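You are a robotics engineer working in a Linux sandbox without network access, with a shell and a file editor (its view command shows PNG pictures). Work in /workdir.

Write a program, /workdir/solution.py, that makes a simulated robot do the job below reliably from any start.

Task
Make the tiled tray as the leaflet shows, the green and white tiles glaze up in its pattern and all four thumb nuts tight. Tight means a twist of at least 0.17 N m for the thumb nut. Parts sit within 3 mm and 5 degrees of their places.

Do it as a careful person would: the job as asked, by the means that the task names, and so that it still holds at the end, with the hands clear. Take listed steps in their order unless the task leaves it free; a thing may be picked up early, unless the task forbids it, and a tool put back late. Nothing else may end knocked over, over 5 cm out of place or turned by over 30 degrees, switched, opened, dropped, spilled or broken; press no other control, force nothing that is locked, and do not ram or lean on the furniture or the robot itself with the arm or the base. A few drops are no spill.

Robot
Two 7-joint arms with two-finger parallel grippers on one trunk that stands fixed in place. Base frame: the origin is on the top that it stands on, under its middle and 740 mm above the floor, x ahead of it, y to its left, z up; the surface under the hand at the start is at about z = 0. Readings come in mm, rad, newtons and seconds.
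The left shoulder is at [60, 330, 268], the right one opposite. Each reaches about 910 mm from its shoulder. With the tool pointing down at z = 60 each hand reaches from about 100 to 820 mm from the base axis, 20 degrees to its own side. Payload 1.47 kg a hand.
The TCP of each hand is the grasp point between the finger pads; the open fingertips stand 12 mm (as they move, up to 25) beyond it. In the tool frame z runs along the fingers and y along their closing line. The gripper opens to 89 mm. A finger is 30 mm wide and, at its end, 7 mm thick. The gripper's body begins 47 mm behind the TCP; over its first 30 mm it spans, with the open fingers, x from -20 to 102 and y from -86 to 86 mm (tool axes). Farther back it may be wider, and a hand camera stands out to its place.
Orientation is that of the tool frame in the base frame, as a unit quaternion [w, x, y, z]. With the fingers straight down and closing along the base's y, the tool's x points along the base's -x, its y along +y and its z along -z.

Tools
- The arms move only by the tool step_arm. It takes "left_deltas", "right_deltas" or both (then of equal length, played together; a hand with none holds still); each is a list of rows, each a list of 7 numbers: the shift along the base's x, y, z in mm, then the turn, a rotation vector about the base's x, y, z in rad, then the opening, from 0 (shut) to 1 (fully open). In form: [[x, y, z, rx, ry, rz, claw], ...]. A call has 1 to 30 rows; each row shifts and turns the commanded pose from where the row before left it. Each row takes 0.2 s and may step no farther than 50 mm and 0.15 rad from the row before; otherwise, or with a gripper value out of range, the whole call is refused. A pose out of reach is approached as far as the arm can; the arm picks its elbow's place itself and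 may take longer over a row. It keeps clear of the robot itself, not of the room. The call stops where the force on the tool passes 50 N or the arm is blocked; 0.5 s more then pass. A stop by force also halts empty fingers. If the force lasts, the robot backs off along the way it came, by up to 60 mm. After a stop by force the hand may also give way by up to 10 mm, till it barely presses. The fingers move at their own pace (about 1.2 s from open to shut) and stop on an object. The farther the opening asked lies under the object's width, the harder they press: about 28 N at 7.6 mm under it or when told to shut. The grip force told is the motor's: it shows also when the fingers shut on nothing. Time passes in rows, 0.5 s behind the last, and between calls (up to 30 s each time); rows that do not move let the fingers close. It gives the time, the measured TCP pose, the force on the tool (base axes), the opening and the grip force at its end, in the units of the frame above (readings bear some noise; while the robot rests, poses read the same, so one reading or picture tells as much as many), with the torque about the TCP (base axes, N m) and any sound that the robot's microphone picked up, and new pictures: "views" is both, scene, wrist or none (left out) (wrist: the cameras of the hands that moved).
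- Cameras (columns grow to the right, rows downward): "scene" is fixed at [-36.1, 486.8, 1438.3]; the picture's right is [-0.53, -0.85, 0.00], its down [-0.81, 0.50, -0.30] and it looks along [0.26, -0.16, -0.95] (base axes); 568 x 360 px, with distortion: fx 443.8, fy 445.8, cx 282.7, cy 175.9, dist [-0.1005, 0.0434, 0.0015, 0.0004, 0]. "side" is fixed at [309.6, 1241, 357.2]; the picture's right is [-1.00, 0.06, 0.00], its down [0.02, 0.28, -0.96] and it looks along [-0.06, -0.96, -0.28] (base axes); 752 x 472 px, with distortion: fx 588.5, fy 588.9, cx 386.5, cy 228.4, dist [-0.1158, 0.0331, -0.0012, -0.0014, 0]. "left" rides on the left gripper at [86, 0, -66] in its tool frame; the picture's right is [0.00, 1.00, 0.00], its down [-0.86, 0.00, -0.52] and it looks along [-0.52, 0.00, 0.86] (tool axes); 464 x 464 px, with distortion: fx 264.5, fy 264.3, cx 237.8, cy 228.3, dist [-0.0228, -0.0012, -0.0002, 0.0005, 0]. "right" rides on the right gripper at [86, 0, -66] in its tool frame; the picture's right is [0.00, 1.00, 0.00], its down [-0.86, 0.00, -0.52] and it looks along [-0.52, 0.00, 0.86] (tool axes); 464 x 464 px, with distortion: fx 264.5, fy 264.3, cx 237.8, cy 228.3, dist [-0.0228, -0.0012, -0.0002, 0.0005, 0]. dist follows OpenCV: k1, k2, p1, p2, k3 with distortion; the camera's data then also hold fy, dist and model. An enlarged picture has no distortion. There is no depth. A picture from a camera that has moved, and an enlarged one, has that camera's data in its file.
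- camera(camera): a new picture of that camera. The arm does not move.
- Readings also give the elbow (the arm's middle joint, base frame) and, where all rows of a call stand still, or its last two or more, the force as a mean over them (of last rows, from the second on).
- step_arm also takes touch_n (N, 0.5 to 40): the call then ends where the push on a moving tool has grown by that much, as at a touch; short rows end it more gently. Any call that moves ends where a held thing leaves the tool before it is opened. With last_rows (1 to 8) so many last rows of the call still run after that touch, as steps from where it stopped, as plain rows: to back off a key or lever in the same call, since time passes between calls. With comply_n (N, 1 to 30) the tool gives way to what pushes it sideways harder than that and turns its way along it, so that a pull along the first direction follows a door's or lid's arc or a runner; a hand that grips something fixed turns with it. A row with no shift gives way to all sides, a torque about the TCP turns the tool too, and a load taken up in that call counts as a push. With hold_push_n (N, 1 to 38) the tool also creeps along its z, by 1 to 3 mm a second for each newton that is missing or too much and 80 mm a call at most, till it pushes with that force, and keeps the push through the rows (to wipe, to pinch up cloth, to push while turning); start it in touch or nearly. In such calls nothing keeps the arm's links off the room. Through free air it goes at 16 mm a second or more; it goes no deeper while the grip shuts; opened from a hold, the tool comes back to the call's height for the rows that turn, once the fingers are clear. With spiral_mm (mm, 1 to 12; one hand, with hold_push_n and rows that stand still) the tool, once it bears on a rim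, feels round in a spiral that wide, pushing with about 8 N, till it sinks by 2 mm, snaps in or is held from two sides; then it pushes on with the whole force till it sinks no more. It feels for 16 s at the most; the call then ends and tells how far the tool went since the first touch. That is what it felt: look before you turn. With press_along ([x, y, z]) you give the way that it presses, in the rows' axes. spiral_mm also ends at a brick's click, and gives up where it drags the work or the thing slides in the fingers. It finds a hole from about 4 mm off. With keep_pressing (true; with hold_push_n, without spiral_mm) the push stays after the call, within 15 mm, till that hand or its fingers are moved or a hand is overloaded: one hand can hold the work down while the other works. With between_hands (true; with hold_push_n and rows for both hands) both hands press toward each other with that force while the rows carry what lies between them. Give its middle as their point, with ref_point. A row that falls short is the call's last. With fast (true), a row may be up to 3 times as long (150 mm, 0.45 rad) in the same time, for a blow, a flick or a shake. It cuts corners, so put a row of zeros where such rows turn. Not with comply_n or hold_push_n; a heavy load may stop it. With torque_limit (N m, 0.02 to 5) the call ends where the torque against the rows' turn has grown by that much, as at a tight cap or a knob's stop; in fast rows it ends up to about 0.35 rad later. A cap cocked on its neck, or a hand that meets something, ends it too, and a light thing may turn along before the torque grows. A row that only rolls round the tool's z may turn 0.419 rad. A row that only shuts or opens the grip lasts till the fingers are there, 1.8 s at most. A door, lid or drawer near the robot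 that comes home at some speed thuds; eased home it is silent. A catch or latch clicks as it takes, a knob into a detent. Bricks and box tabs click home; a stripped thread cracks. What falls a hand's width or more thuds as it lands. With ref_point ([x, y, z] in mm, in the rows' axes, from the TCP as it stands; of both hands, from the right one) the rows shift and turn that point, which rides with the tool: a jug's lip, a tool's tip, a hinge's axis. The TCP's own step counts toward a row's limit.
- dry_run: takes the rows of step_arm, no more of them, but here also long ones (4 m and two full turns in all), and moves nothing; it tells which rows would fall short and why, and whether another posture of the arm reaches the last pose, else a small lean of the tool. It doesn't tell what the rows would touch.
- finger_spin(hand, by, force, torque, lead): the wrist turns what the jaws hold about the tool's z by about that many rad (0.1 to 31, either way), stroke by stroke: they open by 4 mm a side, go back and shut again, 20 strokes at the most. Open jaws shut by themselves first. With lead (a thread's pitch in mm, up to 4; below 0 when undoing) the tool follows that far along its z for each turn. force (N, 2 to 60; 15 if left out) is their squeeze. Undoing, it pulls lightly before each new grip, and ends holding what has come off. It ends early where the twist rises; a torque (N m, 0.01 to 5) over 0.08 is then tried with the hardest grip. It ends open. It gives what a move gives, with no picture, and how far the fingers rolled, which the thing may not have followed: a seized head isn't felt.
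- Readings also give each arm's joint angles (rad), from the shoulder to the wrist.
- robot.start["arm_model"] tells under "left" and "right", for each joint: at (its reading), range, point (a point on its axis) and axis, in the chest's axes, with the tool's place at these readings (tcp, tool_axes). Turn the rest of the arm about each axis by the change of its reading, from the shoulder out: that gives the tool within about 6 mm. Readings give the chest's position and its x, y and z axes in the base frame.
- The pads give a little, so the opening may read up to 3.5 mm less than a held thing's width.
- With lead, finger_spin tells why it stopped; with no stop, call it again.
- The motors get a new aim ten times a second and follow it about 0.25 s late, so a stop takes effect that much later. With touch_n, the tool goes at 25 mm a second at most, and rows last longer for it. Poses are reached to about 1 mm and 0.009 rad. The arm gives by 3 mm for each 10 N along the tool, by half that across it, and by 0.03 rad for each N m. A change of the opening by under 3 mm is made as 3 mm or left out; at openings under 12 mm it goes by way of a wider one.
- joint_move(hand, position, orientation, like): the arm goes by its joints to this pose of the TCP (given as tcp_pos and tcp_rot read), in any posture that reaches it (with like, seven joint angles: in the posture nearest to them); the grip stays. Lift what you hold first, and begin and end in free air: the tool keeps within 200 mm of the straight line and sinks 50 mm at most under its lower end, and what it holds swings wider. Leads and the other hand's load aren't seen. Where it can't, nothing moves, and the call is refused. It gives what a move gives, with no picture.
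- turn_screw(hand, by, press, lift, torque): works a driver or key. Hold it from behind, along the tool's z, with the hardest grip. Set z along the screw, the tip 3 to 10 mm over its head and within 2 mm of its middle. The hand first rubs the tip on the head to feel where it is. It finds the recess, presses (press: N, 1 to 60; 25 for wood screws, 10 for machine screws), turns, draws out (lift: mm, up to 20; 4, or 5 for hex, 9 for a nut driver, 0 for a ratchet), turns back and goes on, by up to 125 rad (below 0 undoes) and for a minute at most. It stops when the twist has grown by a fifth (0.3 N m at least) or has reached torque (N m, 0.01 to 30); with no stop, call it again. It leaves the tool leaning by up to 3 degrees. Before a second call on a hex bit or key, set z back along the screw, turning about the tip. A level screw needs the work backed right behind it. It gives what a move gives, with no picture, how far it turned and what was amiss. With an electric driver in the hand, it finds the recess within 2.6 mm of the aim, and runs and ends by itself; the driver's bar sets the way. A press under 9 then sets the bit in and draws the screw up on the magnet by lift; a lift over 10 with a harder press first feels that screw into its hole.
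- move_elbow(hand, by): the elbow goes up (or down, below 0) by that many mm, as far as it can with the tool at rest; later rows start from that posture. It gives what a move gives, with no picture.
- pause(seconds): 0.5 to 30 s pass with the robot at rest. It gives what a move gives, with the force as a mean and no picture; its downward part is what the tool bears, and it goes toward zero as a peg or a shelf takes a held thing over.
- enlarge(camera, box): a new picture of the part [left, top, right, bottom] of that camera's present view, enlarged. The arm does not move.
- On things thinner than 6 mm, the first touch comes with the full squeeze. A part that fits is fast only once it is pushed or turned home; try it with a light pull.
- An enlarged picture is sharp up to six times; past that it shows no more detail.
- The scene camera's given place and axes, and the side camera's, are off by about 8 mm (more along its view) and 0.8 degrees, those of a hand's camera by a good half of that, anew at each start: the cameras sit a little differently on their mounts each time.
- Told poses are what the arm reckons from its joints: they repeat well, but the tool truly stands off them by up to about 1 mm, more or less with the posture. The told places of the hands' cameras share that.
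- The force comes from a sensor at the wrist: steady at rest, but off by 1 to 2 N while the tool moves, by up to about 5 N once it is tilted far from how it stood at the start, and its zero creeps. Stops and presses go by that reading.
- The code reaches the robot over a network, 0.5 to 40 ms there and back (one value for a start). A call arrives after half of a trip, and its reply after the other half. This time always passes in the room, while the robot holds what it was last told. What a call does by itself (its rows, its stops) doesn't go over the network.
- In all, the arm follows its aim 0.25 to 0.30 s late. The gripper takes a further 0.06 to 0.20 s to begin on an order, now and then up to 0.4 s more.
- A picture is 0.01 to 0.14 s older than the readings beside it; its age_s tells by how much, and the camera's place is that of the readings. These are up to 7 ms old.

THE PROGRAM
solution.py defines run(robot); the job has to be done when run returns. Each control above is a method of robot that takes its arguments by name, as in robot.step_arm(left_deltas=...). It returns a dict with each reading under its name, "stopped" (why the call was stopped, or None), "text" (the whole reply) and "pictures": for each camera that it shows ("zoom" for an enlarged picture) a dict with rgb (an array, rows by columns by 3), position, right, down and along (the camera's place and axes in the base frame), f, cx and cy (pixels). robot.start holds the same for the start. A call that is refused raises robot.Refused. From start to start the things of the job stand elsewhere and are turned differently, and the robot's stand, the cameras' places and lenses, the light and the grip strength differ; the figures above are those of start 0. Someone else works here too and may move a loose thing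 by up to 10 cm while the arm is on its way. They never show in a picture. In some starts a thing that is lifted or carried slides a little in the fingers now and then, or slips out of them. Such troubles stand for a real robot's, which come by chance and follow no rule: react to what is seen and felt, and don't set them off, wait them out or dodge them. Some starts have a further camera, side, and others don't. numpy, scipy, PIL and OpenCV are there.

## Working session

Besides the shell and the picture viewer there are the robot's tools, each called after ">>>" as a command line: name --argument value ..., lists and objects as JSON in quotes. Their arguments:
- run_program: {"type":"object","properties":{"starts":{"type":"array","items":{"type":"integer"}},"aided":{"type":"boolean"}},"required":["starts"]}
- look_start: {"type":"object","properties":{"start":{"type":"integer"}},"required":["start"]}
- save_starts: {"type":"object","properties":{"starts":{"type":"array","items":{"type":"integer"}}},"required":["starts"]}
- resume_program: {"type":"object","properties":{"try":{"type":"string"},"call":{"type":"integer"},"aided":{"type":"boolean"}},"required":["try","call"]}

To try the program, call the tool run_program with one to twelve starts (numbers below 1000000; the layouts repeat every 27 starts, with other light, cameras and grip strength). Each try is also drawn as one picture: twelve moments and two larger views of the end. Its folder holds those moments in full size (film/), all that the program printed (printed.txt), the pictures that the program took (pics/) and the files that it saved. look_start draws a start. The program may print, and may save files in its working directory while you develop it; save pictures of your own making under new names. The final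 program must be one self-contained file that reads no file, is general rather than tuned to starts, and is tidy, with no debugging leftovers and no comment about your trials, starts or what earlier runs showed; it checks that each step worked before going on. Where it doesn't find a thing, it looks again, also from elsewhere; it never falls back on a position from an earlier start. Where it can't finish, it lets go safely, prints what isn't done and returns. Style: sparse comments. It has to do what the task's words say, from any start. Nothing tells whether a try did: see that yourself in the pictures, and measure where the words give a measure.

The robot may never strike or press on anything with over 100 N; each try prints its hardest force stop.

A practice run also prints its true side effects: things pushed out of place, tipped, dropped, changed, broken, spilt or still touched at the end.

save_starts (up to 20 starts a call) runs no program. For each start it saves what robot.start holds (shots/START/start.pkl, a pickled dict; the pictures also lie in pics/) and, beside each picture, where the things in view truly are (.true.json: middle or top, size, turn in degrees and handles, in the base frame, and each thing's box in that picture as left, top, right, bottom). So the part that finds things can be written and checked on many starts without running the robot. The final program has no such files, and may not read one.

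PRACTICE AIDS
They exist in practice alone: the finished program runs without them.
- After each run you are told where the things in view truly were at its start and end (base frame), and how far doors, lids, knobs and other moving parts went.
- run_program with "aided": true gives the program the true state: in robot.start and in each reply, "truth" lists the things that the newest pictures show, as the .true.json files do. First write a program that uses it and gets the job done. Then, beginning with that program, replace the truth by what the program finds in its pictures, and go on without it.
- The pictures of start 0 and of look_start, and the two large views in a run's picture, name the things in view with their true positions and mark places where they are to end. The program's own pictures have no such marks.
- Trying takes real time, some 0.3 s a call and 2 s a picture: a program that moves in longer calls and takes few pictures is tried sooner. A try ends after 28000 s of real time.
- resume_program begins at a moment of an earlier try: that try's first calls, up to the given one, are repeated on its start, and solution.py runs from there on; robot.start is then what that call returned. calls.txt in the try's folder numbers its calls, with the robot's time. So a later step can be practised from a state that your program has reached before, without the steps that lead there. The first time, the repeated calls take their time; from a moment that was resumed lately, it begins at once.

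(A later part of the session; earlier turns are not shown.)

```bash
cd /workdir && cat src/b_arm.py src/c_bench.py
```

```text
# ---------------------------------------------------------------- one arm

UPPER_ARM, FOREARM, WRIST_OFFSET, HAND_LENGTH, FULL_GAP = 297.7, 351.2, 76, 247, 88.8
DOWN = np.diag([-1.0, 1, -1, 1])


class Mishap(Exception):
    """Something went wrong that another attempt may put right."""


def tool_pose(x, y, z, yaw):
    """Fingers straight down, with the camera on the side opposite to yaw."""
    return pose(x, y, z, yaw) @ DOWN


def raised(T, height):
    return pose(z=height) @ T


def tilt_of(T):
    return np.arccos(min(abs(T[2, 2]), 1))


@lru_cache(maxsize=None)
def hand_points(gap):
    """Points of the fingers, the gripper's body and the camera, in tool axes."""
    fingers = finger_boxes(gap)
    return np.vstack([box_points(fingers[::4], 8), box_points(fingers, 20),
                      box_points([(68, -18, -88, 102, 18, -47), (-38, -55, -130, 38, 55, -85)], 50)])


def outfit(gap, kind=None, grasp=None):
    """Points of the hand and of what it holds, in tool axes."""
    hand = hand_points(round(gap))
    return np.vstack([hand, Part(kind, grasp).points(25)]) if kind else hand


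class Arm:
    def __init__(self, robot, name):
        self.robot, self.name, self.reply = robot, name, robot.start
        model = robot.start['arm_model'][name]
        self.shoulder = np.add(model['point'][0], robot.start['chest position'])
        self.sense = np.sign(model['axis'][0][2])
        self.T, self.gap = self.measured(), FULL_GAP
        self.mount = inv(self.T) @ camera_pose(robot.start['pictures'][name])
        self.error, self.calibrated, self.table = np.eye(4), False, None
        self.load, self.grasp = None, None

    def reading(self, key):
        return np.array(self.reply[f'{self.name}_{key}'], float)

    def measured(self):
        T = pose(*self.reading('tcp_pos'))
        T[:3, :3] = Rotation.from_quat(np.roll(self.reading('tcp_rot'), -1)).as_matrix()
        return T

    def outfit(self):
        return outfit(float(self.reading('opening')), self.load and self.load.kind, self.grasp)

    def polar(self, T):
        """Radius and bearing from the shoulder, height, roll of the wrist, and lean about the tool's x and y."""
        x, y = T[:2, 3] - self.shoulder[:2]
        bearing = np.arctan2(y, x)
        return np.array([np.hypot(x, y), bearing, T[2, 3], wrap(yaw_of(T) - bearing - PI),
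                         -np.arcsin(T[2, 1]), np.arctan2(T[2, 0], -T[2, 2])])

    def from_polar(self, radius, bearing, z, roll, lean_x=0.0, lean_y=0.0):
        x, y = self.shoulder[:2] + radius * np.array([np.cos(bearing), np.sin(bearing)])
        return tool_pose(x, y, z, bearing + roll + PI) @ twist([0, 0, 0, lean_x, 0, 0]) @ twist([0, 0, 0, 0, lean_y, 0])

    def present_polar(self):
        polar, joint = self.polar(self.T), -self.sense * self.reading('joint angles')[6]
        polar[3] = joint + wrap(polar[3] - joint)
        return polar

    def joints(self, T):
        """Shoulder, elbow and wrist for that pose of the tool, with the elbow up."""
        flange = T[:3, 3] - HAND_LENGTH * T[:3, 2]
        outward = unit((flange - self.shoulder) * [1, 1, 0])
        wrist = flange - WRIST_OFFSET * unit(outward - outward @ T[:3, 2] * T[:3, 2])
        span = max(norm(wrist - self.shoulder), 1)
        rise = (np.arcsin((wrist[2] - self.shoulder[2]) / span)
                + np.arccos(np.clip((UPPER_ARM ** 2 + span ** 2 - FOREARM ** 2) / (2 * UPPER_ARM * span), -1, 1)))
        elbow = self.shoulder + UPPER_ARM * (np.cos(rise) * outward + [0, 0, np.sin(rise)])
        return self.shoulder, elbow, wrist

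    def skeleton(self, T):
        joints = [*self.joints(T), *apply(T, [[0, 0, -HAND_LENGTH], [0, 0, -40], [60, 0, -70]])]
        return np.vstack([np.linspace(a, b, 5) for a, b in zip(joints, joints[1:])])

    def follow(self, poses, gaps=None, **options):
        """Runs a row for each pose; False if the touch or twist that was asked for ended the move."""
        gaps = gaps or [self.gap] * len(poses)
        for first in range(0, len(poses), 30):
            way = [self.T, *poses[first:first + 30]]
            rows = [[*difference(a, b).tolist(), min(float(gap) / FULL_GAP, 1.0)]
                    for a, b, gap in zip(way, way[1:], gaps[first:])]
            self.reply = self.robot.step_arm(**{f'{self.name}_deltas': rows}, **options)
            stop, real = self.reply['stopped'] or '', self.measured()
            self.T, self.gap = way[-1], gaps[-1]
            if "row's line" in stop and 'touch_n' in options:
                line = difference(way[0], way[-1])
                share = difference(way[0], real)[:3] @ line[:3] / max(line[:3] @ line[:3], 1e-6)
                self.T = advanced(way[0], line * np.clip(share, 0, 1))
                return False
            miss = norm(difference(self.T, real) * [1, 1, 1, 100, 100, 100])
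            short = any(key.startswith(f'{self.name} hand out of reach') for key in self.reply)
            if stop or short or (miss > 3 and norm(self.reading('contact_force')) < 1.5):
                self.T = real
            if 'left the tool' in stop:
                raise Mishap('the part slipped out of the fingers')
            if (stop and not options) or (not stop and miss > 10):
                raise Mishap(f'the {self.name} hand did not get to its aim')
            if stop:
                return False
        return True

    def line(self, target, step=25.0, turn=0.14, **options):
        six = difference(self.T, target)
        count = int(max(norm(six[:3]) / step, norm(six[3:]) / turn)) + 1
        return self.follow([advanced(self.T, six * (i + 1) / count) for i in range(count)], **options)

    def touch(self, target, beyond, step, force=2.0):
        """Goes along the fingers to the target and beyond till it touches; gives how far it stayed short."""
        end = target @ pose(z=beyond)
        for _ in range(2):
            self.line(end, step, touch_n=force)
            short = -(inv(target) @ self.measured())[2, 3]
            if short < 2:
                break
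        return short

    def roll_to(self, target):
        angle = wrap(yaw_of(self.T) - yaw_of(target))
        self.follow([self.T @ pose(yaw=a) for a in np.linspace(0, angle, int(abs(angle) / 0.415) + 2)[1:]] + [target])

    def grip(self, gap):
        if gap != self.gap:
            self.follow([self.T], [gap])
        return self.reading('opening')

    def holds(self):
        return self.load is not None and self.reading('opening') > self.gap + 3 and self.reading('grasp_force') > 4

    def raise_elbow(self):
        self.reply = self.robot.move_elbow(hand=self.name, by=200)

    def spin(self, angle, torque):
        """Turns a nut on by one stroke; True once it takes that torque."""
        self.reply = self.robot.finger_spin(hand=self.name, by=angle, lead=1.0, torque=torque)
        self.T, self.gap = self.measured(), float(self.reading('opening'))
        return 'torque asked for' in (self.reply['stopped'] or '')

    def view_of(self, picture):
        view = View(picture, self.error, self.table)
        self.table, view.tool, view.load = view.table, view.told @ inv(self.mount), self.load
        view.hide_fingers(self.reading('opening'), 1.5 if self.calibrated else 8)
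        if self.load:
            self.load.T = view.tool @ self.grasp
        return view

    def look(self):
        time.sleep(0.3)  # the arm lags its aim, and a picture is a little old
        return self.view_of(self.robot.camera(camera=self.name)['pictures'][self.name])


# ---------------------------------------------------------------- what is known of the table

VOXEL, CELL, HEADROOM = 20, 10, 265
CORNER = np.array([-400, -1100, 30])


class Bench:
    """The parts, the table's top as last seen, and the space that the cameras have seen to be empty."""

    def __init__(self):
        self.voxels = np.mgrid[-400:1201:VOXEL, -1100:1101:VOXEL, 30:311:VOXEL].transpose(1, 2, 3, 0)
        self.cells = np.mgrid[-400:1201:CELL, -1100:1101:CELL, 8:9].transpose(1, 2, 3, 0)[:, :, 0]
        self.empty = np.zeros(self.voxels.shape[:3], bool)
        self.depth = np.zeros(self.voxels.shape[:3])
        self.seen = np.full(self.cells.shape[:2], UNSEEN, np.uint8)
        self.top = np.zeros(self.cells.shape[:2], bool)
        self.board, self.placed, self.loose, self.rests = None, {}, [], []

    @property
    def tray(self):
        return [self.board, *self.placed.values()] if self.board else []

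    @property
    def parts(self):
        return self.tray + self.loose + self.rests

    def known(self, kind):
        return [p for p in self.parts if p.kind == kind]

    def lying(self, kind):
        return [p for p in self.loose if p.kind == kind]

    def chart(self, view, margin=8):
        """Enters what the view shows; space is empty where the table or a known part shows behind it."""
        clear = cv2.morphologyEx((view.labels == TABLE).astype(np.uint8), cv2.MORPH_OPEN, np.ones((5, 5)))
        labels, slant = view.label_at(self.cells), norm((self.cells - view.eye)[..., :2], axis=-1) / view.eye[2]
        arms = ndimage.binary_dilation(ndimage.binary_opening(labels == WHITE, np.ones((8, 8))), iterations=3)
        np.copyto(self.seen, labels, where=(labels != UNSEEN) & ~arms & (slant < np.where(self.seen == UNSEEN, 2.2, 1.2)))
        regions, _ = ndimage.label(ndimage.binary_opening(self.seen == TABLE, np.ones((4, 4))))
        large = (np.bincount(regions.ravel()) > 80)[regions] & (regions > 0)
        if large.any():
            hull = cv2.convexHull(np.argwhere(large | self.top)[:, ::-1].astype(np.int32))
            self.top = cv2.fillConvexPoly(np.zeros_like(self.seen), hull, 1) > 0

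        for part in self.parts:
            corners = apply(part.T, box_points(part.boxes + np.array([-1, -1, 0, 1, 1, 0]) * margin, 1000))
            cv2.fillConvexPoly(clear, cv2.convexHull(view.project(corners).round().astype(np.int32)), 1)
        clear = cv2.morphologyEx(clear, cv2.MORPH_CLOSE, np.ones((11, 11))) * (view.labels != UNSEEN)
        self.empty |= view.label(view.project(self.voxels), clear) > 0
        empty = (self.empty | (self.voxels[..., 2] > HEADROOM)) & self.top[::2, ::2, None]
        self.depth = VOXEL * np.where(empty, 0.5 - ndimage.distance_transform_edt(empty),
                                      ndimage.distance_transform_edt(~empty) - 0.5)

    def hazard(self, points):
        """How deep the points go into space that isn't known to be empty; below zero if they stay out."""
        return ndimage.map_coordinates(self.depth, ((points - CORNER) / VOXEL).T, order=1, mode='nearest').max()

    def room(self, keep_off):
        """For each cell, how far the table is bare round it."""
        bare = (self.seen == TABLE) & self.top
        for part in [*self.parts, *keep_off]:
            bare[bare] = part.distance(self.cells[bare]) > (35 if part.kind == 'board' else 5)
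        return CELL * ndimage.distance_transform_edt(bare)

    @staticmethod
    def read(chart, points):
        return ndimage.map_coordinates(chart, ((points - CORNER)[:, :2] / CELL).T, order=1)

    def settle(self, part):
        """Sets a level part down on the table or on the part that it lies on."""
        footprint = part.points(12) * [1, 1, 0]
        below = [p for p in self.parts if p is not part and p.distance(footprint + [0, 0, p.centre[2]]).min() < 0]
        drops = [level - part.T[2, 3] for level in [0] + [p.T[2, 3] + p.size[2] for p in below]]
        drop = min(drops, key=abs)
        if abs(drop) < 4 and tilt_of(part.T) < 0.03:
            part.T = pose(*part.T[:2, 3], part.T[2, 3] + drop, yaw_of(part.T))

    def refresh(self, view):
        """Brings the loose parts up to date; gives those that the view has shown clearly."""
        sure, far = [], []
        for part in list(self.loose):
            if view.label_at(part.centre) == UNSEEN or norm(part.centre[:2] - view.eye[:2]) > 1.1 * view.eye[2]:
                far.append(part)
                continue
            others = [p for p in self.parts if p is not part]
            trial = Part(part.kind, part.T)
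            result = fit([view], [trial], others, lying_freedom(part), 6)
            if result.support > 0.7 and result.spread < 2 and colour_match(view, trial, others)[0] > 0.7:
                part.T = trial.T
                sure.append(part)
            elif result.share > 0.5 and colour_match(view, part, others)[0] < 0.35:
                self.loose.remove(part)
        for part in discover(view, self.tray + sure + far):
            self.loose = [p for p in self.loose if p in sure or p.distance(part.points(10)).min() > 0] + [part]
            sure.append(part)
            if 'tile' in part.kind and part.T[2, 3] > REST_TOP / 2 and clearance(part.centre[None], self.tray) > 15:
                self.rests.append(Part('rest', pose(*part.T[:2, 3], 0, yaw_of(part.T))))
        return sure

    def confirm(self, view, part):
        """Whether the view shows a part of the tray about where it should be; a tile's place is taken from it."""
        others = [p for p in self.parts if p is not part]
        for reach in (3, 12):
            trial = Part(part.kind, part.T)
            result = fit([view], [trial], others, flat(0.3), reach)
            if result.support > 0.6 and result.spread < 1 and colour_match(view, trial, others)[0] > 0.6:
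                if 'tile' in part.kind:
                    part.T = pose(*trial.T[:2, 3], BOARD_TOP, yaw_of(trial.T))
                return 'tile' in part.kind or norm(trial.centre - part.centre) < 2.5
        return False

    def forget(self, part):
        """Gives the part up for lost, and marks its surroundings as the place to look for it."""
        self.loose = [p for p in self.loose if p is not part]
        self.placed = {step: p for step, p in self.placed.items() if p is not part}
        self.seen[norm((self.cells - part.centre)[..., :2], axis=-1) < 90] = part.material

    def track(self, view, freedom=(2, 2, 1, 0.002, 0.002, 0.01), reach=3, least=0.65):
        """Measures the board with its rails anew; False if their edges aren't about where they were."""
        frame = [p for p in self.tray if p.material in (PLY, WOOD)]
        trial = [Part(p.kind, p.T) for p in frame]
        result = fit([view], trial, [p for p in self.parts if p not in frame], freedom, reach)
        if result.support < least or result.spread > 3:
            return False
        self.move_tray(pose(*trial[0].T[:2, 3], 0, yaw_of(trial[0].T)))
        return True

    def find_tray(self, view, near):
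        """Matches the tray's rectangle of colour round that point, then fits it to its edges."""
        grid = np.mgrid[-330:331:5, -330:331:5, BOARD_TOP:BOARD_TOP + 1].transpose(1, 2, 3, 0)[:, :, 0]
        labels = view.label_at(grid + [*near[:2], 0])
        image = np.isin(labels, [WOOD] + [p.material for p in self.tray]).astype(np.float32) - (labels == TABLE)
        matches = []
        for yaw in yaw_of(self.board.T) + np.arange(-15, 15) * PI / 30:
            distance = Part('board', pose(yaw=yaw)).distance(grid[33:-33, 33:-33])
            template = (2 * (distance < 1) - (distance < 20)).astype(np.float32)
            _, score, _, (column, row) = cv2.minMaxLoc(cv2.matchTemplate(image, template, cv2.TM_CCORR))
            matches.append((-score, pose(*grid[row + 33, column + 33, :2] + near[:2], 0, yaw)))
        before = self.board.T
        self.move_tray(cheapest(matches)[1])
        if self.track(view, (20, 20, 10, 0.02, 0.02, 0.2), 12, 0.6):
            return True
        self.move_tray(before)
        return False

    def move_tray(self, T):
        motion = T @ inv(self.board.T)
        for part in self.tray:
            part.T = motion @ part.T

    def leads(self, kind):
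        """For each cell, how much it promises a part of that kind that isn't known yet."""
        promise = (8 * likeness(self.seen, MATERIAL[kind]) + 0.3 * (self.seen != TABLE)) * self.top
        for part in self.parts:
            promise[self.top] *= part.distance(self.cells[self.top]) > 20
        return promise


def cheapest(options):
    return min(options, key=lambda option: option[0])


def clearance(points, parts):
    middle = points.mean(0)
    radius = norm(points - middle, axis=1).max() + 60
    return min([p.distance(points).min() for p in parts if norm(p.centre - middle) < radius + norm(p.size) / 2] + [60])
```

```bash
cd /workdir && cat src/d_rig.py
```

```text
# ---------------------------------------------------------------- moving about and looking

HIGH, SURVEY, CLOSE = 330, 300, 170
MAST_RADIUS, BASE_RADIUS = 42, 65
HOPELESS = 7


def ramp(value, fine, risky):
    """0 on the safe side of fine, 1 at risky, and steeply more beyond."""
    return max((value - fine) / (risky - fine), 0) ** 2


class Rig:
    """Both arms with their cameras: picks safe poses and ways, and keeps the bench up to date."""

    def __init__(self, robot):
        self.robot, self.bench = robot, Bench()
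        self.arms = [Arm(robot, 'left'), Arm(robot, 'right')]
        self.aim, self.failed_aims = None, []

    def other(self, arm):
        return self.arms[arm is self.arms[0]]

    def risk(self, arm, T, body, obstacles=()):
        """How risky it is to have the body's points at that tool pose; trouble begins at about 1."""
        points, skeleton = apply(T, body), arm.skeleton(T)
        elbow, wrist, flange = skeleton[[4, 9, 14]]
        span, radius, roll = norm(wrist - arm.shoulder), norm((flange - arm.shoulder)[:2]), abs(arm.polar(T)[3])
        posts = np.array([[0, 0], self.other(arm).shoulder[:2], arm.shoulder[:2]])
        to_posts = cdist(points[:, :2], posts) - [MAST_RADIUS, BASE_RADIUS, BASE_RADIUS]
        to_mast, to_other = cdist(skeleton[:15, :2], posts[:2]).min(0)
        risk = (ramp(span, 620, 636) + 0.1 * ramp(span, 450, 620) + ramp(radius, 240, 205)
                + ramp(roll, 2.4, 2.95) + 0.01 * roll ** 2
                + ramp(to_posts.min(), 32, 10) + ramp(to_mast, 135, 90) + ramp(to_other, 210, 160)
                + 1.5 * np.log1p(ramp(self.bench.hazard(points), -28, 3))
                + 0.5 * ramp(self.bench.hazard(elbow[None]), -20, 100))
        if obstacles:
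            risk += ramp(clearance(points[:len(hand_points(0))] + [0, 0, 3], obstacles), 5, 1.5)
        for failed_arm, aim in self.failed_aims:
            if failed_arm is arm:
                risk += 0.5 * np.exp(-norm(difference(aim, T) / [40, 40, 200, 0.5, 0.5, 0.5]) ** 2)
        return risk

    def effort(self, arm, T):
        return 0.0003 * norm(T[:3, 3] - arm.T[:3, 3]) + 0.03 * abs(arm.polar(T)[3] - arm.present_polar()[3])

    def lifted(self, arm, T):
        """The pose, raised so that the fingers and their load pass over all parts."""
        skyline = max([STUD_TOP] + [p.top for p in self.bench.parts]) + (8 if arm.load else 20)
        return raised(T, max(skyline - apply(T, arm.outfit())[:, 2].min(), 0))

    def route(self, arm, target):
        """Poses on a way round the shoulder to the target, by a detour if that is safer."""
        start, end, body = arm.present_polar(), arm.polar(target), arm.outfit()

        def through(*corners, step=60, turn=0.3):
            poses = []
            for a, b in zip(corners, corners[1:]):
                d = b - a
                length, angle = norm([d[0], max(a[0], b[0]) * d[1], d[2]]), abs(d[1] + d[3]) + norm(d[4:])
                poses += [arm.from_polar(*p) for p in np.linspace(a, b, int(max(length / step, angle / turn)) + 2)[1:]]
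            return poses

        def rating(*corners):
            risks = [self.risk(arm, T, body) for T in through(*corners)]
            return max(max(risks) - unavoidable, 0) + 0.03 * sum(risks) + 0.004 * len(risks), corners

        unavoidable = max(self.risk(arm, T, body) for T in (arm.T, target))
        ways = [rating(start, end)]
        if ways[0][0] > 0.3 + 0.1 * unavoidable:
            middle = (start + end) / 2
            ways += [rating(start, np.r_[via, 0, 0], end) for via in itertools.product(
                (250, 340, 430, 520, 610), (start[1], middle[1], end[1]),
                (middle[2], max(start[2], end[2], 200)), (start[3], end[3]))]
        return through(*cheapest(ways)[1], step=32 if arm.load else 46, turn=0.14)

    def rise(self, arm):
        target = self.lifted(arm, arm.T)
        if target[2, 3] > arm.T[2, 3] + 2:
            arm.line(target, 16)

    def make_way(self, arm, poses):
        """Takes the other arm away if it is near those poses of this one."""
        other = self.other(arm)
        busy = np.vstack([np.r_[arm.skeleton(T), apply(T, arm.outfit()[::9] * 0.6)] for T in poses[::-3]])

        def crowding(T):
            return ramp(cdist(other.skeleton(T)[3:], busy).min(), 270, 190)

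        if crowding(other.T) > 0.15:
            outward, roll = np.sign(other.shoulder[1]), np.clip(other.present_polar()[3], -1.3, 1.3)
            parks = [other.from_polar(radius, outward * bearing, HIGH, roll)
                     for radius in (250, 340) for bearing in np.arange(-0.6, 1.9, 0.3)]
            _, park = cheapest((2 * crowding(T) + self.risk(other, T, other.outfit()) - 0.03 * outward * other.polar(T)[1], T)
                               for T in parks)
            if crowding(park) < crowding(other.T) - 0.1:
                self.rise(other)
                other.follow(self.route(other, park))

    def travel(self, arm, target, gap=None):
        self.aim = arm, target
        self.rise(arm)
        poses = self.route(arm, self.lifted(arm, target))
        self.make_way(arm, poses)
        arm.follow(poses, [arm.gap if gap is None else gap] * len(poses))
        if abs(arm.reading('joint angles')[2]) > 0.35 and arm.polar(arm.T)[0] > 240:
            arm.raise_elbow()

    def look_at(self, point, height, arms=None, roll=None):
        """A picture of that point from above, taken with about that roll of the wrist."""
        options = []
        for arm in arms or [arm for arm in self.arms if not arm.load]:
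            for yaw, slant in itertools.product(np.arange(16) * PI / 8, (0.45, 0.65, 0.85)):
                T = tool_pose(*point[:2], height, yaw + yaw_of(arm.T)) @ pose(x=slant * (height + 66) - 86)
                unwanted = self.effort(arm, T) if roll is None else 0.3 * (arm.polar(T)[3] - roll) ** 2
                options.append((self.risk(arm, T, outfit(FULL_GAP)) + unwanted + ramp(slant, 0.45, 0.8), arm, T))
        _, arm, T = cheapest(options)
        self.travel(arm, T, None if arm.load else FULL_GAP)
        return arm.look()

    def study(self, view):
        sure = self.bench.refresh(view)
        self.bench.chart(view)
        return sure

    def glance(self):
        self.bench.chart(View(self.robot.camera(camera='scene')['pictures']['scene']), 20)

    def leads(self, kinds, count):
        """The most promising places to look for those kinds, one after the other, each with a roll."""
        fresh = np.ones(self.bench.seen.shape)
        for i in range(count):
            promise = ndimage.gaussian_filter(np.max([self.bench.leads(kind) for kind in kinds()], 0), 3) * fresh
            point = self.bench.cells.reshape(-1, 3)[promise.argmax()]
            again = fresh.ravel()[promise.argmax()] < 1
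            fresh[norm(self.bench.cells - point, axis=-1) < 110] *= 0.3
            yield point, (-1.7, 0, 1.7)[i % 3] if again else None

    def find_board(self):
        bench = self.bench
        bench.board = bench.board or Part('board', pose())
        fresh = np.ones(bench.seen.shape)
        for roll in (None, 0, 1.5, -1.5, None, 0):
            promise = ndimage.gaussian_filter(likeness(bench.seen, PLY) ** 3 * bench.top, 5) * fresh
            point = bench.cells.reshape(-1, 3)[promise.argmax()]
            view = self.look_at(point, SURVEY, roll=roll)
            if bench.find_tray(view, point):
                return
            fresh[norm(bench.cells - point, axis=-1) < 110] *= 0.6
            bench.chart(view)
            self.glance()
        raise Mishap('the board was not found')

    def relocate_tray(self, arms=None):
        for roll in (None, 1.5, -1.5):
            near = self.bench.board.centre
            if self.bench.find_tray(self.look_at(near, SURVEY, arms, roll), near):
                return
        self.glance()
        self.find_board()

    def calibrate(self, arm):
        board = Part('board', self.bench.board.T)
        side = np.copysign(1, arm.present_polar()[3])
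        views = [self.look_at(board.centre, height, [arm], side * roll)
                 for height, roll in ((SURVEY, 1.9), (SURVEY, 0), (SURVEY, -1.9), (CLOSE, -1.2))]
        error, support = fit_mount(views, board)
        if support < 0.55:
            raise Mishap(f'the {arm.name} camera could not be calibrated')
        arm.error, arm.calibrated = error, True
        self.bench.move_tray(board.T)
        for view in views:
            self.study(view)

    def take_stock(self, kinds=KIT, looks=6):
        """Looks around till all parts of those kinds are known."""
        def missing():
            known = [p.kind for p in self.bench.parts + [arm.load for arm in self.arms] if p]
            return [kind for kind in kinds if known.count(kind) < KIT[kind]]

        if missing():
            for point, roll in self.leads(missing, looks):
                self.study(self.look_at(point, SURVEY if roll is None else CLOSE, roll=roll))
                if not missing():
                    return

    def survey(self):
        if not all(arm.calibrated for arm in self.arms):
            self.glance()
            for arm in self.arms:
                arm.line(raised(arm.T, HIGH - arm.T[2, 3]))
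                self.bench.chart(arm.look())
            self.find_board()
        for arm in sorted(self.arms, key=lambda arm: arm is not self.aim[0]):
            if not arm.calibrated:
                self.glance()
                self.calibrate(arm)
        self.glance()
        self.take_stock(looks=10)
```

```bash
cd /workdir && cat src/e_job.py
```

```text
# ---------------------------------------------------------------- the job

STROKE, TIGHT = 2.05, 0.25
FINGERTIPS = {'long rail': 6, 'short rail': 11, 'white tile': 2, 'green tile': 2, 'thumb nut': 6}
Grip = namedtuple('Grip', 'pose gap')


class Step:
    """A part's place on the board, where along it the fingers find room, and how far out it is laid down."""

    def __init__(self, half_turn, kind, place, hold=0, outward=(0, 0)):
        self.kind, self.hold = kind, hold
        self.place = pose(yaw=half_turn * PI) @ pose(*place)
        self.laid = self.place @ pose(*outward)


STEPS = [Step(half_turn, *row) for row in [
    ('long rail', (0, -86.2, BOARD_TOP, 0)),
    ('white tile', (-25.6, -25.2, BOARD_TOP, -PI / 2), 20),
    ('green tile', (-50.7, 50.9, BOARD_TOP, PI), 44, (43, 0)),
    ('green tile', (-76.0, -25.3, BOARD_TOP, PI / 2), 0, (0, 13)),
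    ('short rail', (111.3, 0, BOARD_TOP, PI / 2)),
    ('thumb nut', (111, 86, RAIL_TOP, 0)),
    ('thumb nut', (111, -86, RAIL_TOP, 0)),
] for half_turn in (0, 1)]


def turns(kind):
    """The turns that leave a part of that kind looking the same."""
    return np.arange(12) * PI / 6 if kind == 'thumb nut' else (0, PI)


def grip_for(kind, shift, lean=0.0, play=9):
    width = Part(kind, pose()).size[1]
    tips = max(FINGERTIPS[kind], 2 + 15 * abs(np.sin(lean)))
    return Grip(tool_pose(shift, 0, tips, 0) @ twist([0, 0, 0, 0, lean, 0]) @ pose(z=-tip_reach(width)), width + 2 * play)


def all_grips(kind):
    """Every grip that can carry the part, with how much less it is liked than the plain one."""
    end = Part(kind, pose()).size[0] / 2 - 11
    for shift, lean, play in itertools.product({0, -0.35 * end, 0.35 * end, -0.7 * end, 0.7 * end},
                                               (0, -0.25, 0.25, -0.45, 0.45), (9, 4)):
        yield 0.006 * abs(shift) + 1.2 * abs(lean) + 0.2 * (play < 9), grip_for(kind, shift, lean, play)


class Assembly(Rig):
    def __init__(self, robot):
        super().__init__(robot)
        self.tight = set()

    def misplacement(self, step, part):
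        """Shift and turn that would bring the part to its place."""
        six = difference(part.T, self.bench.board.T @ step.place)
        turn = wrap(yaw_of(self.bench.board.T @ step.place) - yaw_of(part.T), PI)
        return six[:3], 0 if step.kind == 'thumb nut' else turn

    # ------------------------------------------------------------ choosing grips

    def placings(self, step):
        """The ways to put the part in: risk, arm, grip, and the part's turn on its place."""
        for arm, turn in itertools.product(self.arms, turns(step.kind)):
            grip = grip_for(step.kind, -25 if step.kind == 'long rail' else step.hold * np.cos(turn))
            T = self.bench.board.T @ step.laid @ pose(yaw=turn) @ grip.pose
            rolls = np.linspace(0, STROKE, 4) if step.kind == 'thumb nut' else [0]
            yield max(self.risk(arm, T @ pose(yaw=roll), outfit(grip.gap - 10)) for roll in rolls), arm, grip, turn

    def picking(self, arm, part, grip):
        """The risk of taking the part with that grip, and the best turn for it."""
        body, others = outfit(grip.gap), [p for p in self.bench.parts if p is not part]
        options = []
        for turn in turns(part.kind):
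            T = part.T @ pose(yaw=turn) @ grip.pose
            risk = max(self.risk(arm, T, body, others), self.risk(arm, T @ pose(z=-70), body))
            options.append((risk + 0.3 * self.effort(arm, T), turn))
        return cheapest(options)

    def any_picking(self, part):
        options = [(HOPELESS, None, None, None)]
        for (dislike, grip), arm in itertools.product(sorted(all_grips(part.kind), key=lambda g: g[0]), self.arms):
            if dislike < cheapest(options)[0]:
                risk, turn = self.picking(arm, part, grip)
                options.append((risk + dislike, arm, grip, turn))
        return cheapest(options)

    def free_spot(self, arm, takers, keep_off):
        """The tool's pose that lays its load on bare table where one of the takers can pick it up."""
        bench, kind, size = self.bench, arm.load.kind, arm.load.size
        room, body = bench.room(keep_off), arm.outfit()
        spine = np.outer(np.linspace(-0.5, 0.5, 7), [size[0] - size[1], 0, 0])
        spots = []
        for cell in bench.cells[::3, ::3][room[::3, ::3] > size[1] / 2 + 22]:
            reach = [norm((cell - a.shoulder)[:2]) for a in (arm, takers[0][0])]
            rough = 0.0006 * norm(cell - arm.T[:3, 3]) + ramp(max(reach), 560, 720) + ramp(min(reach), 290, 200)
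            for yaw in np.arange(12) * PI / 6 if rough < 2 else []:
                T = pose(*cell[:2], 0, yaw_of(arm.T) + yaw)
                margin = bench.read(room, apply(T, spine)).min() - size[1] / 2
                if margin > 22:
                    spots.append((rough + 0.4 * ramp(margin, 45, 22) + 0.02 * abs(wrap(yaw)), T))
        options = [(HOPELESS, None)]
        for rough, T in sorted(spots, key=lambda spot: spot[0])[:1500]:
            if rough + 0.15 < cheapest(options)[0]:
                risk = rough + self.risk(arm, T @ inv(arm.grasp), body)
                if risk < cheapest(options)[0]:
                    taking = min(self.picking(taker, Part(kind, T), grip)[0] for taker, grip in takers)
                    options.append((risk + taking, T @ inv(arm.grasp)))
        return cheapest(options)[1]

    # ------------------------------------------------------------ handling

    def pick(self, arm, part, grip, turn):
        bench = self.bench
        part.T = part.T @ pose(yaw=turn)
        self.travel(arm, part.T @ grip.pose @ pose(z=-70), grip.gap)
        view = arm.look()
        if part not in self.study(view) and (part not in bench.loose or colour_match(view, part, bench.parts)[0] < 0.8):
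            if part in bench.loose or len(bench.known(part.kind)) < KIT[part.kind]:
                bench.forget(part)
            raise Mishap(f'the {part.kind} is no longer where it was')
        bench.settle(part)
        target = part.T @ grip.pose
        arm.line(target @ pose(z=-24))
        if arm.touch(target, 0, 4, 4) > 2:
            raise Mishap(f'the fingers found no room beside the {part.kind}')
        if abs(arm.grip(part.size[1] - 10) - part.size[1] + 0.5) > 3:
            raise Mishap(f'the fingers missed the {part.kind}')
        bench.loose.remove(part)
        arm.load, arm.grasp = part, inv(grip.pose)
        self.rise(arm)
        if not arm.holds():
            raise Mishap(f'the {part.kind} slipped out of the fingers')

    def gauge_load(self, arm):
        """Measures how the load sits in the fingers; gives the picture."""
        view, part = arm.look(), arm.load
        freedom = [3, 1, 2, 0.002, 0.05, 0.002] if part.material == BRASS else [8, 1, 3, 0.005, 0.1, 0.01]
        for reach in (3, 12):
            part.T = view.tool @ arm.grasp
            if arm.holds() and fit([view], [part], self.bench.parts, freedom, reach).support > 0.55:
                arm.grasp = inv(view.tool) @ part.T
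                break
        part.T = view.tool @ arm.grasp
        if not arm.holds():
            raise Mishap(f'the {part.kind} slipped out of the fingers')
        return view

    def release(self, arm, play):
        part, arm.load = arm.load, None
        T = arm.measured() @ arm.grasp
        part.T = pose(*T[:3, 3], yaw_of(T))
        arm.grip(part.size[1] + 2 * play)
        return part

    def set_aside(self, arm, takers=None, keep_off=()):
        self.gauge_load(arm)
        target = self.free_spot(arm, takers or [(arm, grip_for(arm.load.kind, 0))], keep_off)
        if target is None:
            raise Mishap(f'there is no room to put the {arm.load.kind} down')
        self.travel(arm, target)
        arm.line(raised(target, 16))
        arm.touch(target, 6, 1.5, 2.5)
        self.bench.loose.append(self.release(arm, 8))
        self.bench.settle(self.bench.loose[-1])
        self.rise(arm)

    def move_aside(self, part, takers=None, keep_off=()):
        _, arm, grip, turn = self.any_picking(part)
        if not arm:
            raise Mishap(f'neither hand can take the {part.kind}')
        self.pick(arm, part, grip, turn)
        self.set_aside(arm, takers, keep_off)

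    def drag(self, part, shift):
        """Slides a flat part along by pressing the fingertips on it."""
        gap, press, spread = (FULL_GAP, 2.5, 45) if part.kind == 'board' else (18, 1.2, 0)
        options = []
        for arm, u, v, turn in itertools.product(self.arms, {-spread, 0, spread}, {-spread, 0, spread}, range(4)):
            T = part.T @ tool_pose(u, v, part.size[2] + tip_reach(gap), turn * PI / 2)
            risk = max(self.risk(arm, at, outfit(gap)) for at in (T, pose(*shift) @ T))
            options.append((risk + self.effort(arm, T) + 0.003 * np.hypot(u, v), arm, T))
        _, arm, T = cheapest(options)
        self.travel(arm, T, gap)
        self.make_way(arm, [pose(*shift) @ T])
        arm.line(raised(T, 6), 16)
        if abs(arm.touch(T, 4, 0.7, 2.5)) > 3:
            raise Mishap(f'the {part.kind} is not at the height that was expected')
        arm.line(raised(arm.T, -press))
        arm.line(pose(*shift) @ arm.T, 3)
        self.rise(arm)

    # ------------------------------------------------------------ the steps

    def position_tray(self):
        """Slides the board to where the hands can work on it, if it lies awkwardly."""
        bench = self.bench
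        start, outline = bench.board.T, bench.board.points(20)
        steps = [step for step in STEPS if step not in bench.placed]

        def sweep(shift):
            return [Part('board', pose(*shift * share) @ start) for share in (0.25, 0.5, 0.75, 1)]

        def in_the_way(shift, parts):
            return [p for p in parts if clearance(p.points(20), sweep(shift)) < 8]

        def awkwardness(shift):
            bench.move_tray(pose(*shift) @ start)
            risks = [cheapest(self.placings(step))[0] for step in steps]
            bench.move_tray(start)
            return max(risks) + 0.2 * sum(risks)

        options = [(awkwardness(np.zeros(2)), None)]
        for shift in sorted(np.mgrid[-180:181:30, -180:181:30].reshape(2, -1).T, key=norm)[1:]:
            trouble = 0.7 + 0.005 * norm(shift)
            if trouble < cheapest(options)[0] and not in_the_way(shift, bench.rests):
                trouble += 0.4 * len(in_the_way(shift, bench.loose)) + ramp(bench.hazard(outline + [*shift, 0]), -40, -10)
                if trouble + 0.2 < cheapest(options)[0]:
                    options.append((trouble + awkwardness(shift), shift))
        shift = cheapest(options)[1]
        if shift is not None:
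            while blockers := in_the_way(shift, bench.loose):
                self.move_aside(blockers[0], keep_off=sweep(shift))
            self.drag(bench.board, shift)
            bench.move_tray(pose(*shift) @ start)
            self.inspect()

    def clear_site(self, step):
        site = Part(step.kind, self.bench.board.T @ step.laid)
        grip = grip_for(step.kind, step.hold)
        needed = np.vstack([site.points(8), apply(site.T @ grip.pose, outfit(grip.gap))])
        while blockers := [p for p in self.bench.loose if clearance(needed, [p]) < 5]:
            self.move_aside(blockers[0])

    def fetch(self, step):
        """Picks up a part for the step, first passing it on if no one grip can both take and place it."""
        for _ in range(3):
            if not self.bench.lying(step.kind):
                self.take_stock([step.kind], 10)
            parts, placings = self.bench.lying(step.kind), sorted(self.placings(step), key=lambda way: way[0])
            if not parts:
                raise Mishap(f'no {step.kind} was found')
            if placings[0][0] > HOPELESS:
                raise Mishap(f"neither hand reaches the {step.kind}'s place")
            options = []
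            for arm in self.arms:
                for (risk, _, grip, turn), part in itertools.product([w for w in placings if w[1] is arm][:2], parts):
                    pick_risk, pick_turn = self.picking(arm, part, grip)
                    options.append((risk + pick_risk, arm, part, grip, pick_turn, turn))
            risk, arm, part, grip, pick_turn, turn = cheapest(options)
            relay = placings[0][0] + 0.9
            if risk > relay:
                relay_risk, relay_part = cheapest((self.any_picking(p)[0], p) for p in parts)
                if risk > relay + relay_risk:
                    self.move_aside(relay_part, [placings[0][1:3]])
                    continue
            self.pick(arm, part, grip, pick_turn)
            return arm, turn
        raise Mishap(f'the {step.kind} could not be taken in a way that suits its place')

    def line_up(self, arm, site):
        """Looks at load and tray together; gives the tool's pose that puts the load on the site."""
        beside = pose(*-30 * unit(site[:2, 3])) @ site
        self.travel(arm, self.bench.board.T @ beside @ inv(arm.grasp))
        if not self.bench.track(self.gauge_load(arm)):
            self.relocate_tray([arm])
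            self.travel(arm, self.bench.board.T @ beside @ inv(arm.grasp))
            self.bench.track(self.gauge_load(arm), least=0.5)
        target = self.bench.board.T @ site @ inv(arm.grasp)
        fingers = apply(raised(target, 3), outfit(arm.load.size[1] + 4))
        if tilt_of(target) > 0.2 or clearance(fingers, self.bench.tray) < 0:
            raise Mishap(f'the {arm.load.kind} has slid too far in the fingers')
        return target

    def seat(self, arm, step, target):
        """Lowers a rail or tile; True if it went all the way down."""
        if arm.touch(target, 2.5, 1.2, 2.5) > 3.5:
            return False
        self.gauge_load(arm)
        return arm.load.top < step.place[2, 3] + arm.load.size[2] + 4

    def start_thread(self, arm, target):
        """Sets the nut on the stud and gives it a first turn; True if it then withstands a light pull."""
        weight = arm.reading('contact_force')[2]
        arm.touch(target, -2, 0.5)
        arm.line(raised(arm.T, -0.7))
        nut = arm.T @ arm.grasp
        arm.follow([nut @ pose(z=-a / (2 * PI), yaw=-a) @ inv(arm.grasp) for a in np.linspace(0, STROKE, 15)[1:]])
        seated = arm.T
        for pull in (2.2, 4):
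            arm.line(raised(seated, pull))
            if weight - arm.reading('contact_force')[2] > 1.3:
                arm.line(raised(seated, 0.7))
                return True
        return False

    def put_in(self, step):
        bench = self.bench
        arm, turn = self.fetch(step)
        site = step.laid @ pose(yaw=turn)
        height = STUD_TOP + 3 - step.place[2, 3]
        for offset in ((0, 0), (0, 0), (0, 0.9), (0, -0.9), (0.9, 0), (-0.9, 0)):
            target = self.line_up(arm, site @ pose(*offset))
            arm.line(self.lifted(arm, target), 10)
            arm.line(raised(target, height), 4)
            if self.start_thread(arm, target) if step.kind == 'thumb nut' else self.seat(arm, step, target):
                bench.placed[step] = self.release(arm, 3 if 'tile' in step.kind else 4)
                return arm, bench.board.T @ site
        raise Mishap(f'the {step.kind} does not go into its place')

    def tighten(self, step, arm=None, site=None):
        """Runs the nut down with quick strokes, and tightens it with ones that feel the torque."""
        nut, grip = self.bench.placed[step], grip_for(step.kind, 0)
        if arm:
            start = site @ grip.pose
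            arm.roll_to(raised(start, 3))
        else:
            _, arm, _, turn = cheapest(self.placings(step))
            start = self.bench.board.T @ step.place @ pose(yaw=turn) @ grip.pose
            self.travel(arm, start, grip.gap)
        arm.line(start, 5)
        shut, free = 16, 29
        arm.grip(shut)
        arc = [start @ pose(z=a / (2 * PI), yaw=a) for a in np.linspace(0, STROKE, 6)]
        stroke, gaps = arc[1:] + arc[::-1] + [start], [shut] * 5 + [free] * 6 + [shut]
        for _ in range(int((min(nut.T[2, 3], 35.6) - RAIL_TOP - 1.3) * PI / STROKE)):
            if abs(arm.reading('opening') - 2 * NUT_RADIUS) > 3:
                raise Mishap('the fingers lost the thumb nut')
            nut.T = raised(nut.T, -STROKE / PI)
            if not arm.follow(stroke * 2, gaps * 2, torque_limit=0.12):
                break
        for _ in range(24):
            if abs(wrap(yaw_of(arm.T) - yaw_of(start))) > 0.1:
                arm.grip(max(free, arm.gap))
                arm.roll_to(start)
            if arm.spin(STROKE, TIGHT):
                nut.T = self.bench.board.T @ step.place
                self.tight.add(step)
                return
        raise Mishap('the thumb nut does not get tight')

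    def inspect(self):
        """Measures where the tiles lie in the tray, and checks that nothing is missing from it."""
        bench = self.bench
        doubtful = list(bench.placed.values())
        for roll in (None, 1.6, -1.6):
            view = self.look_at(bench.board.centre, CLOSE, roll=roll)
            if not bench.track(view):
                self.relocate_tray()
                continue
            doubtful = [part for part in doubtful if not bench.confirm(view, part)]
            self.study(view)
            if not doubtful:
                return
        for part in doubtful:
            if colour_match(view, part, bench.parts)[0] < 0.5:
                bench.forget(part)
                raise Mishap(f'a {part.kind} is not in its place')

    def slide_home(self, step):
        tile = self.bench.placed[step]
        self.bench.settle(tile)
        shift = self.misplacement(step, tile)[0][:2]
        self.drag(tile, shift)
        tile.T = pose(*shift) @ tile.T

    def true_up(self):
        for allowed in (1.4, 1.6, 1.8, 2.0, 2.2, 2.4):
            self.inspect()
            errors = [(-norm(self.misplacement(step, tile)[0][:2]), step)
                      for step, tile in self.bench.placed.items() if 'tile' in step.kind]
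            error, step = cheapest(errors + [(0, None)])
            if -error < allowed:
                return
            self.slide_home(step)
        raise Mishap(f'a {step.kind} does not slide to its place')

    def build(self, steps):
        for step in steps:
            hand = ()
            if step not in self.bench.placed:
                self.tight.discard(step)
                if not any('tile' in done.kind for done in self.bench.placed):
                    self.position_tray()
                self.clear_site(step)
                hand = self.put_in(step)
                if step.kind == 'green tile':
                    self.slide_home(step)
            if step.kind == 'thumb nut' and step not in self.tight:
                self.tighten(step, *hand)
        self.true_up()

    # ------------------------------------------------------------ mishaps

    def free_hands(self):
        for arm in self.arms:
            if arm.load and not arm.holds():
                arm.load.T = arm.T @ arm.grasp
                self.bench.forget(arm.load)
                arm.load = None
            if not arm.load and arm.reading('grasp_force') > 4:
                arm.grip(min(arm.reading('opening') + 8, FULL_GAP))
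            self.rise(arm)
        for arm in self.arms:
            if arm.load:
                self.set_aside(arm)

    def insist(self, action, *arguments, attempts=8):
        self.failed_aims = []
        for attempt in range(attempts):
            try:
                if attempt:
                    self.free_hands()
                    if all(arm.calibrated for arm in self.arms):
                        self.inspect()
                        self.take_stock()
                return action(*arguments)
            except (Mishap, self.robot.Refused):
                if attempt == attempts - 1:
                    raise
                self.failed_aims += [self.aim] if self.aim else []

    def withdraw(self):
        try:
            self.free_hands()
        finally:
            for arm in self.arms:
                if arm.load:
                    arm.line(raised(arm.T, -arm.T[2, 3]), 3, touch_n=3)
                    self.release(arm, 6)
                arm.line(raised(arm.T, max(CLOSE - arm.T[2, 3], 0)))


def run(robot):
    job = Assembly(robot)
    try:
        job.insist(job.survey, attempts=4)
        for count in range(1, len(STEPS) + 1):
            job.insist(job.build, STEPS[:count])
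    except (Mishap, robot.Refused) as trouble:
        left = [step.kind for step in STEPS if step not in (job.tight if step.kind == 'thumb nut' else job.bench.placed)]
        print(f'The tray is not finished: {trouble}. Still to be fitted: {", ".join(left) or "nothing"}.')
    try:
        job.withdraw()
    except (Mishap, robot.Refused) as trouble:
        print(f'The hands may not be clear: {trouble}.')
```

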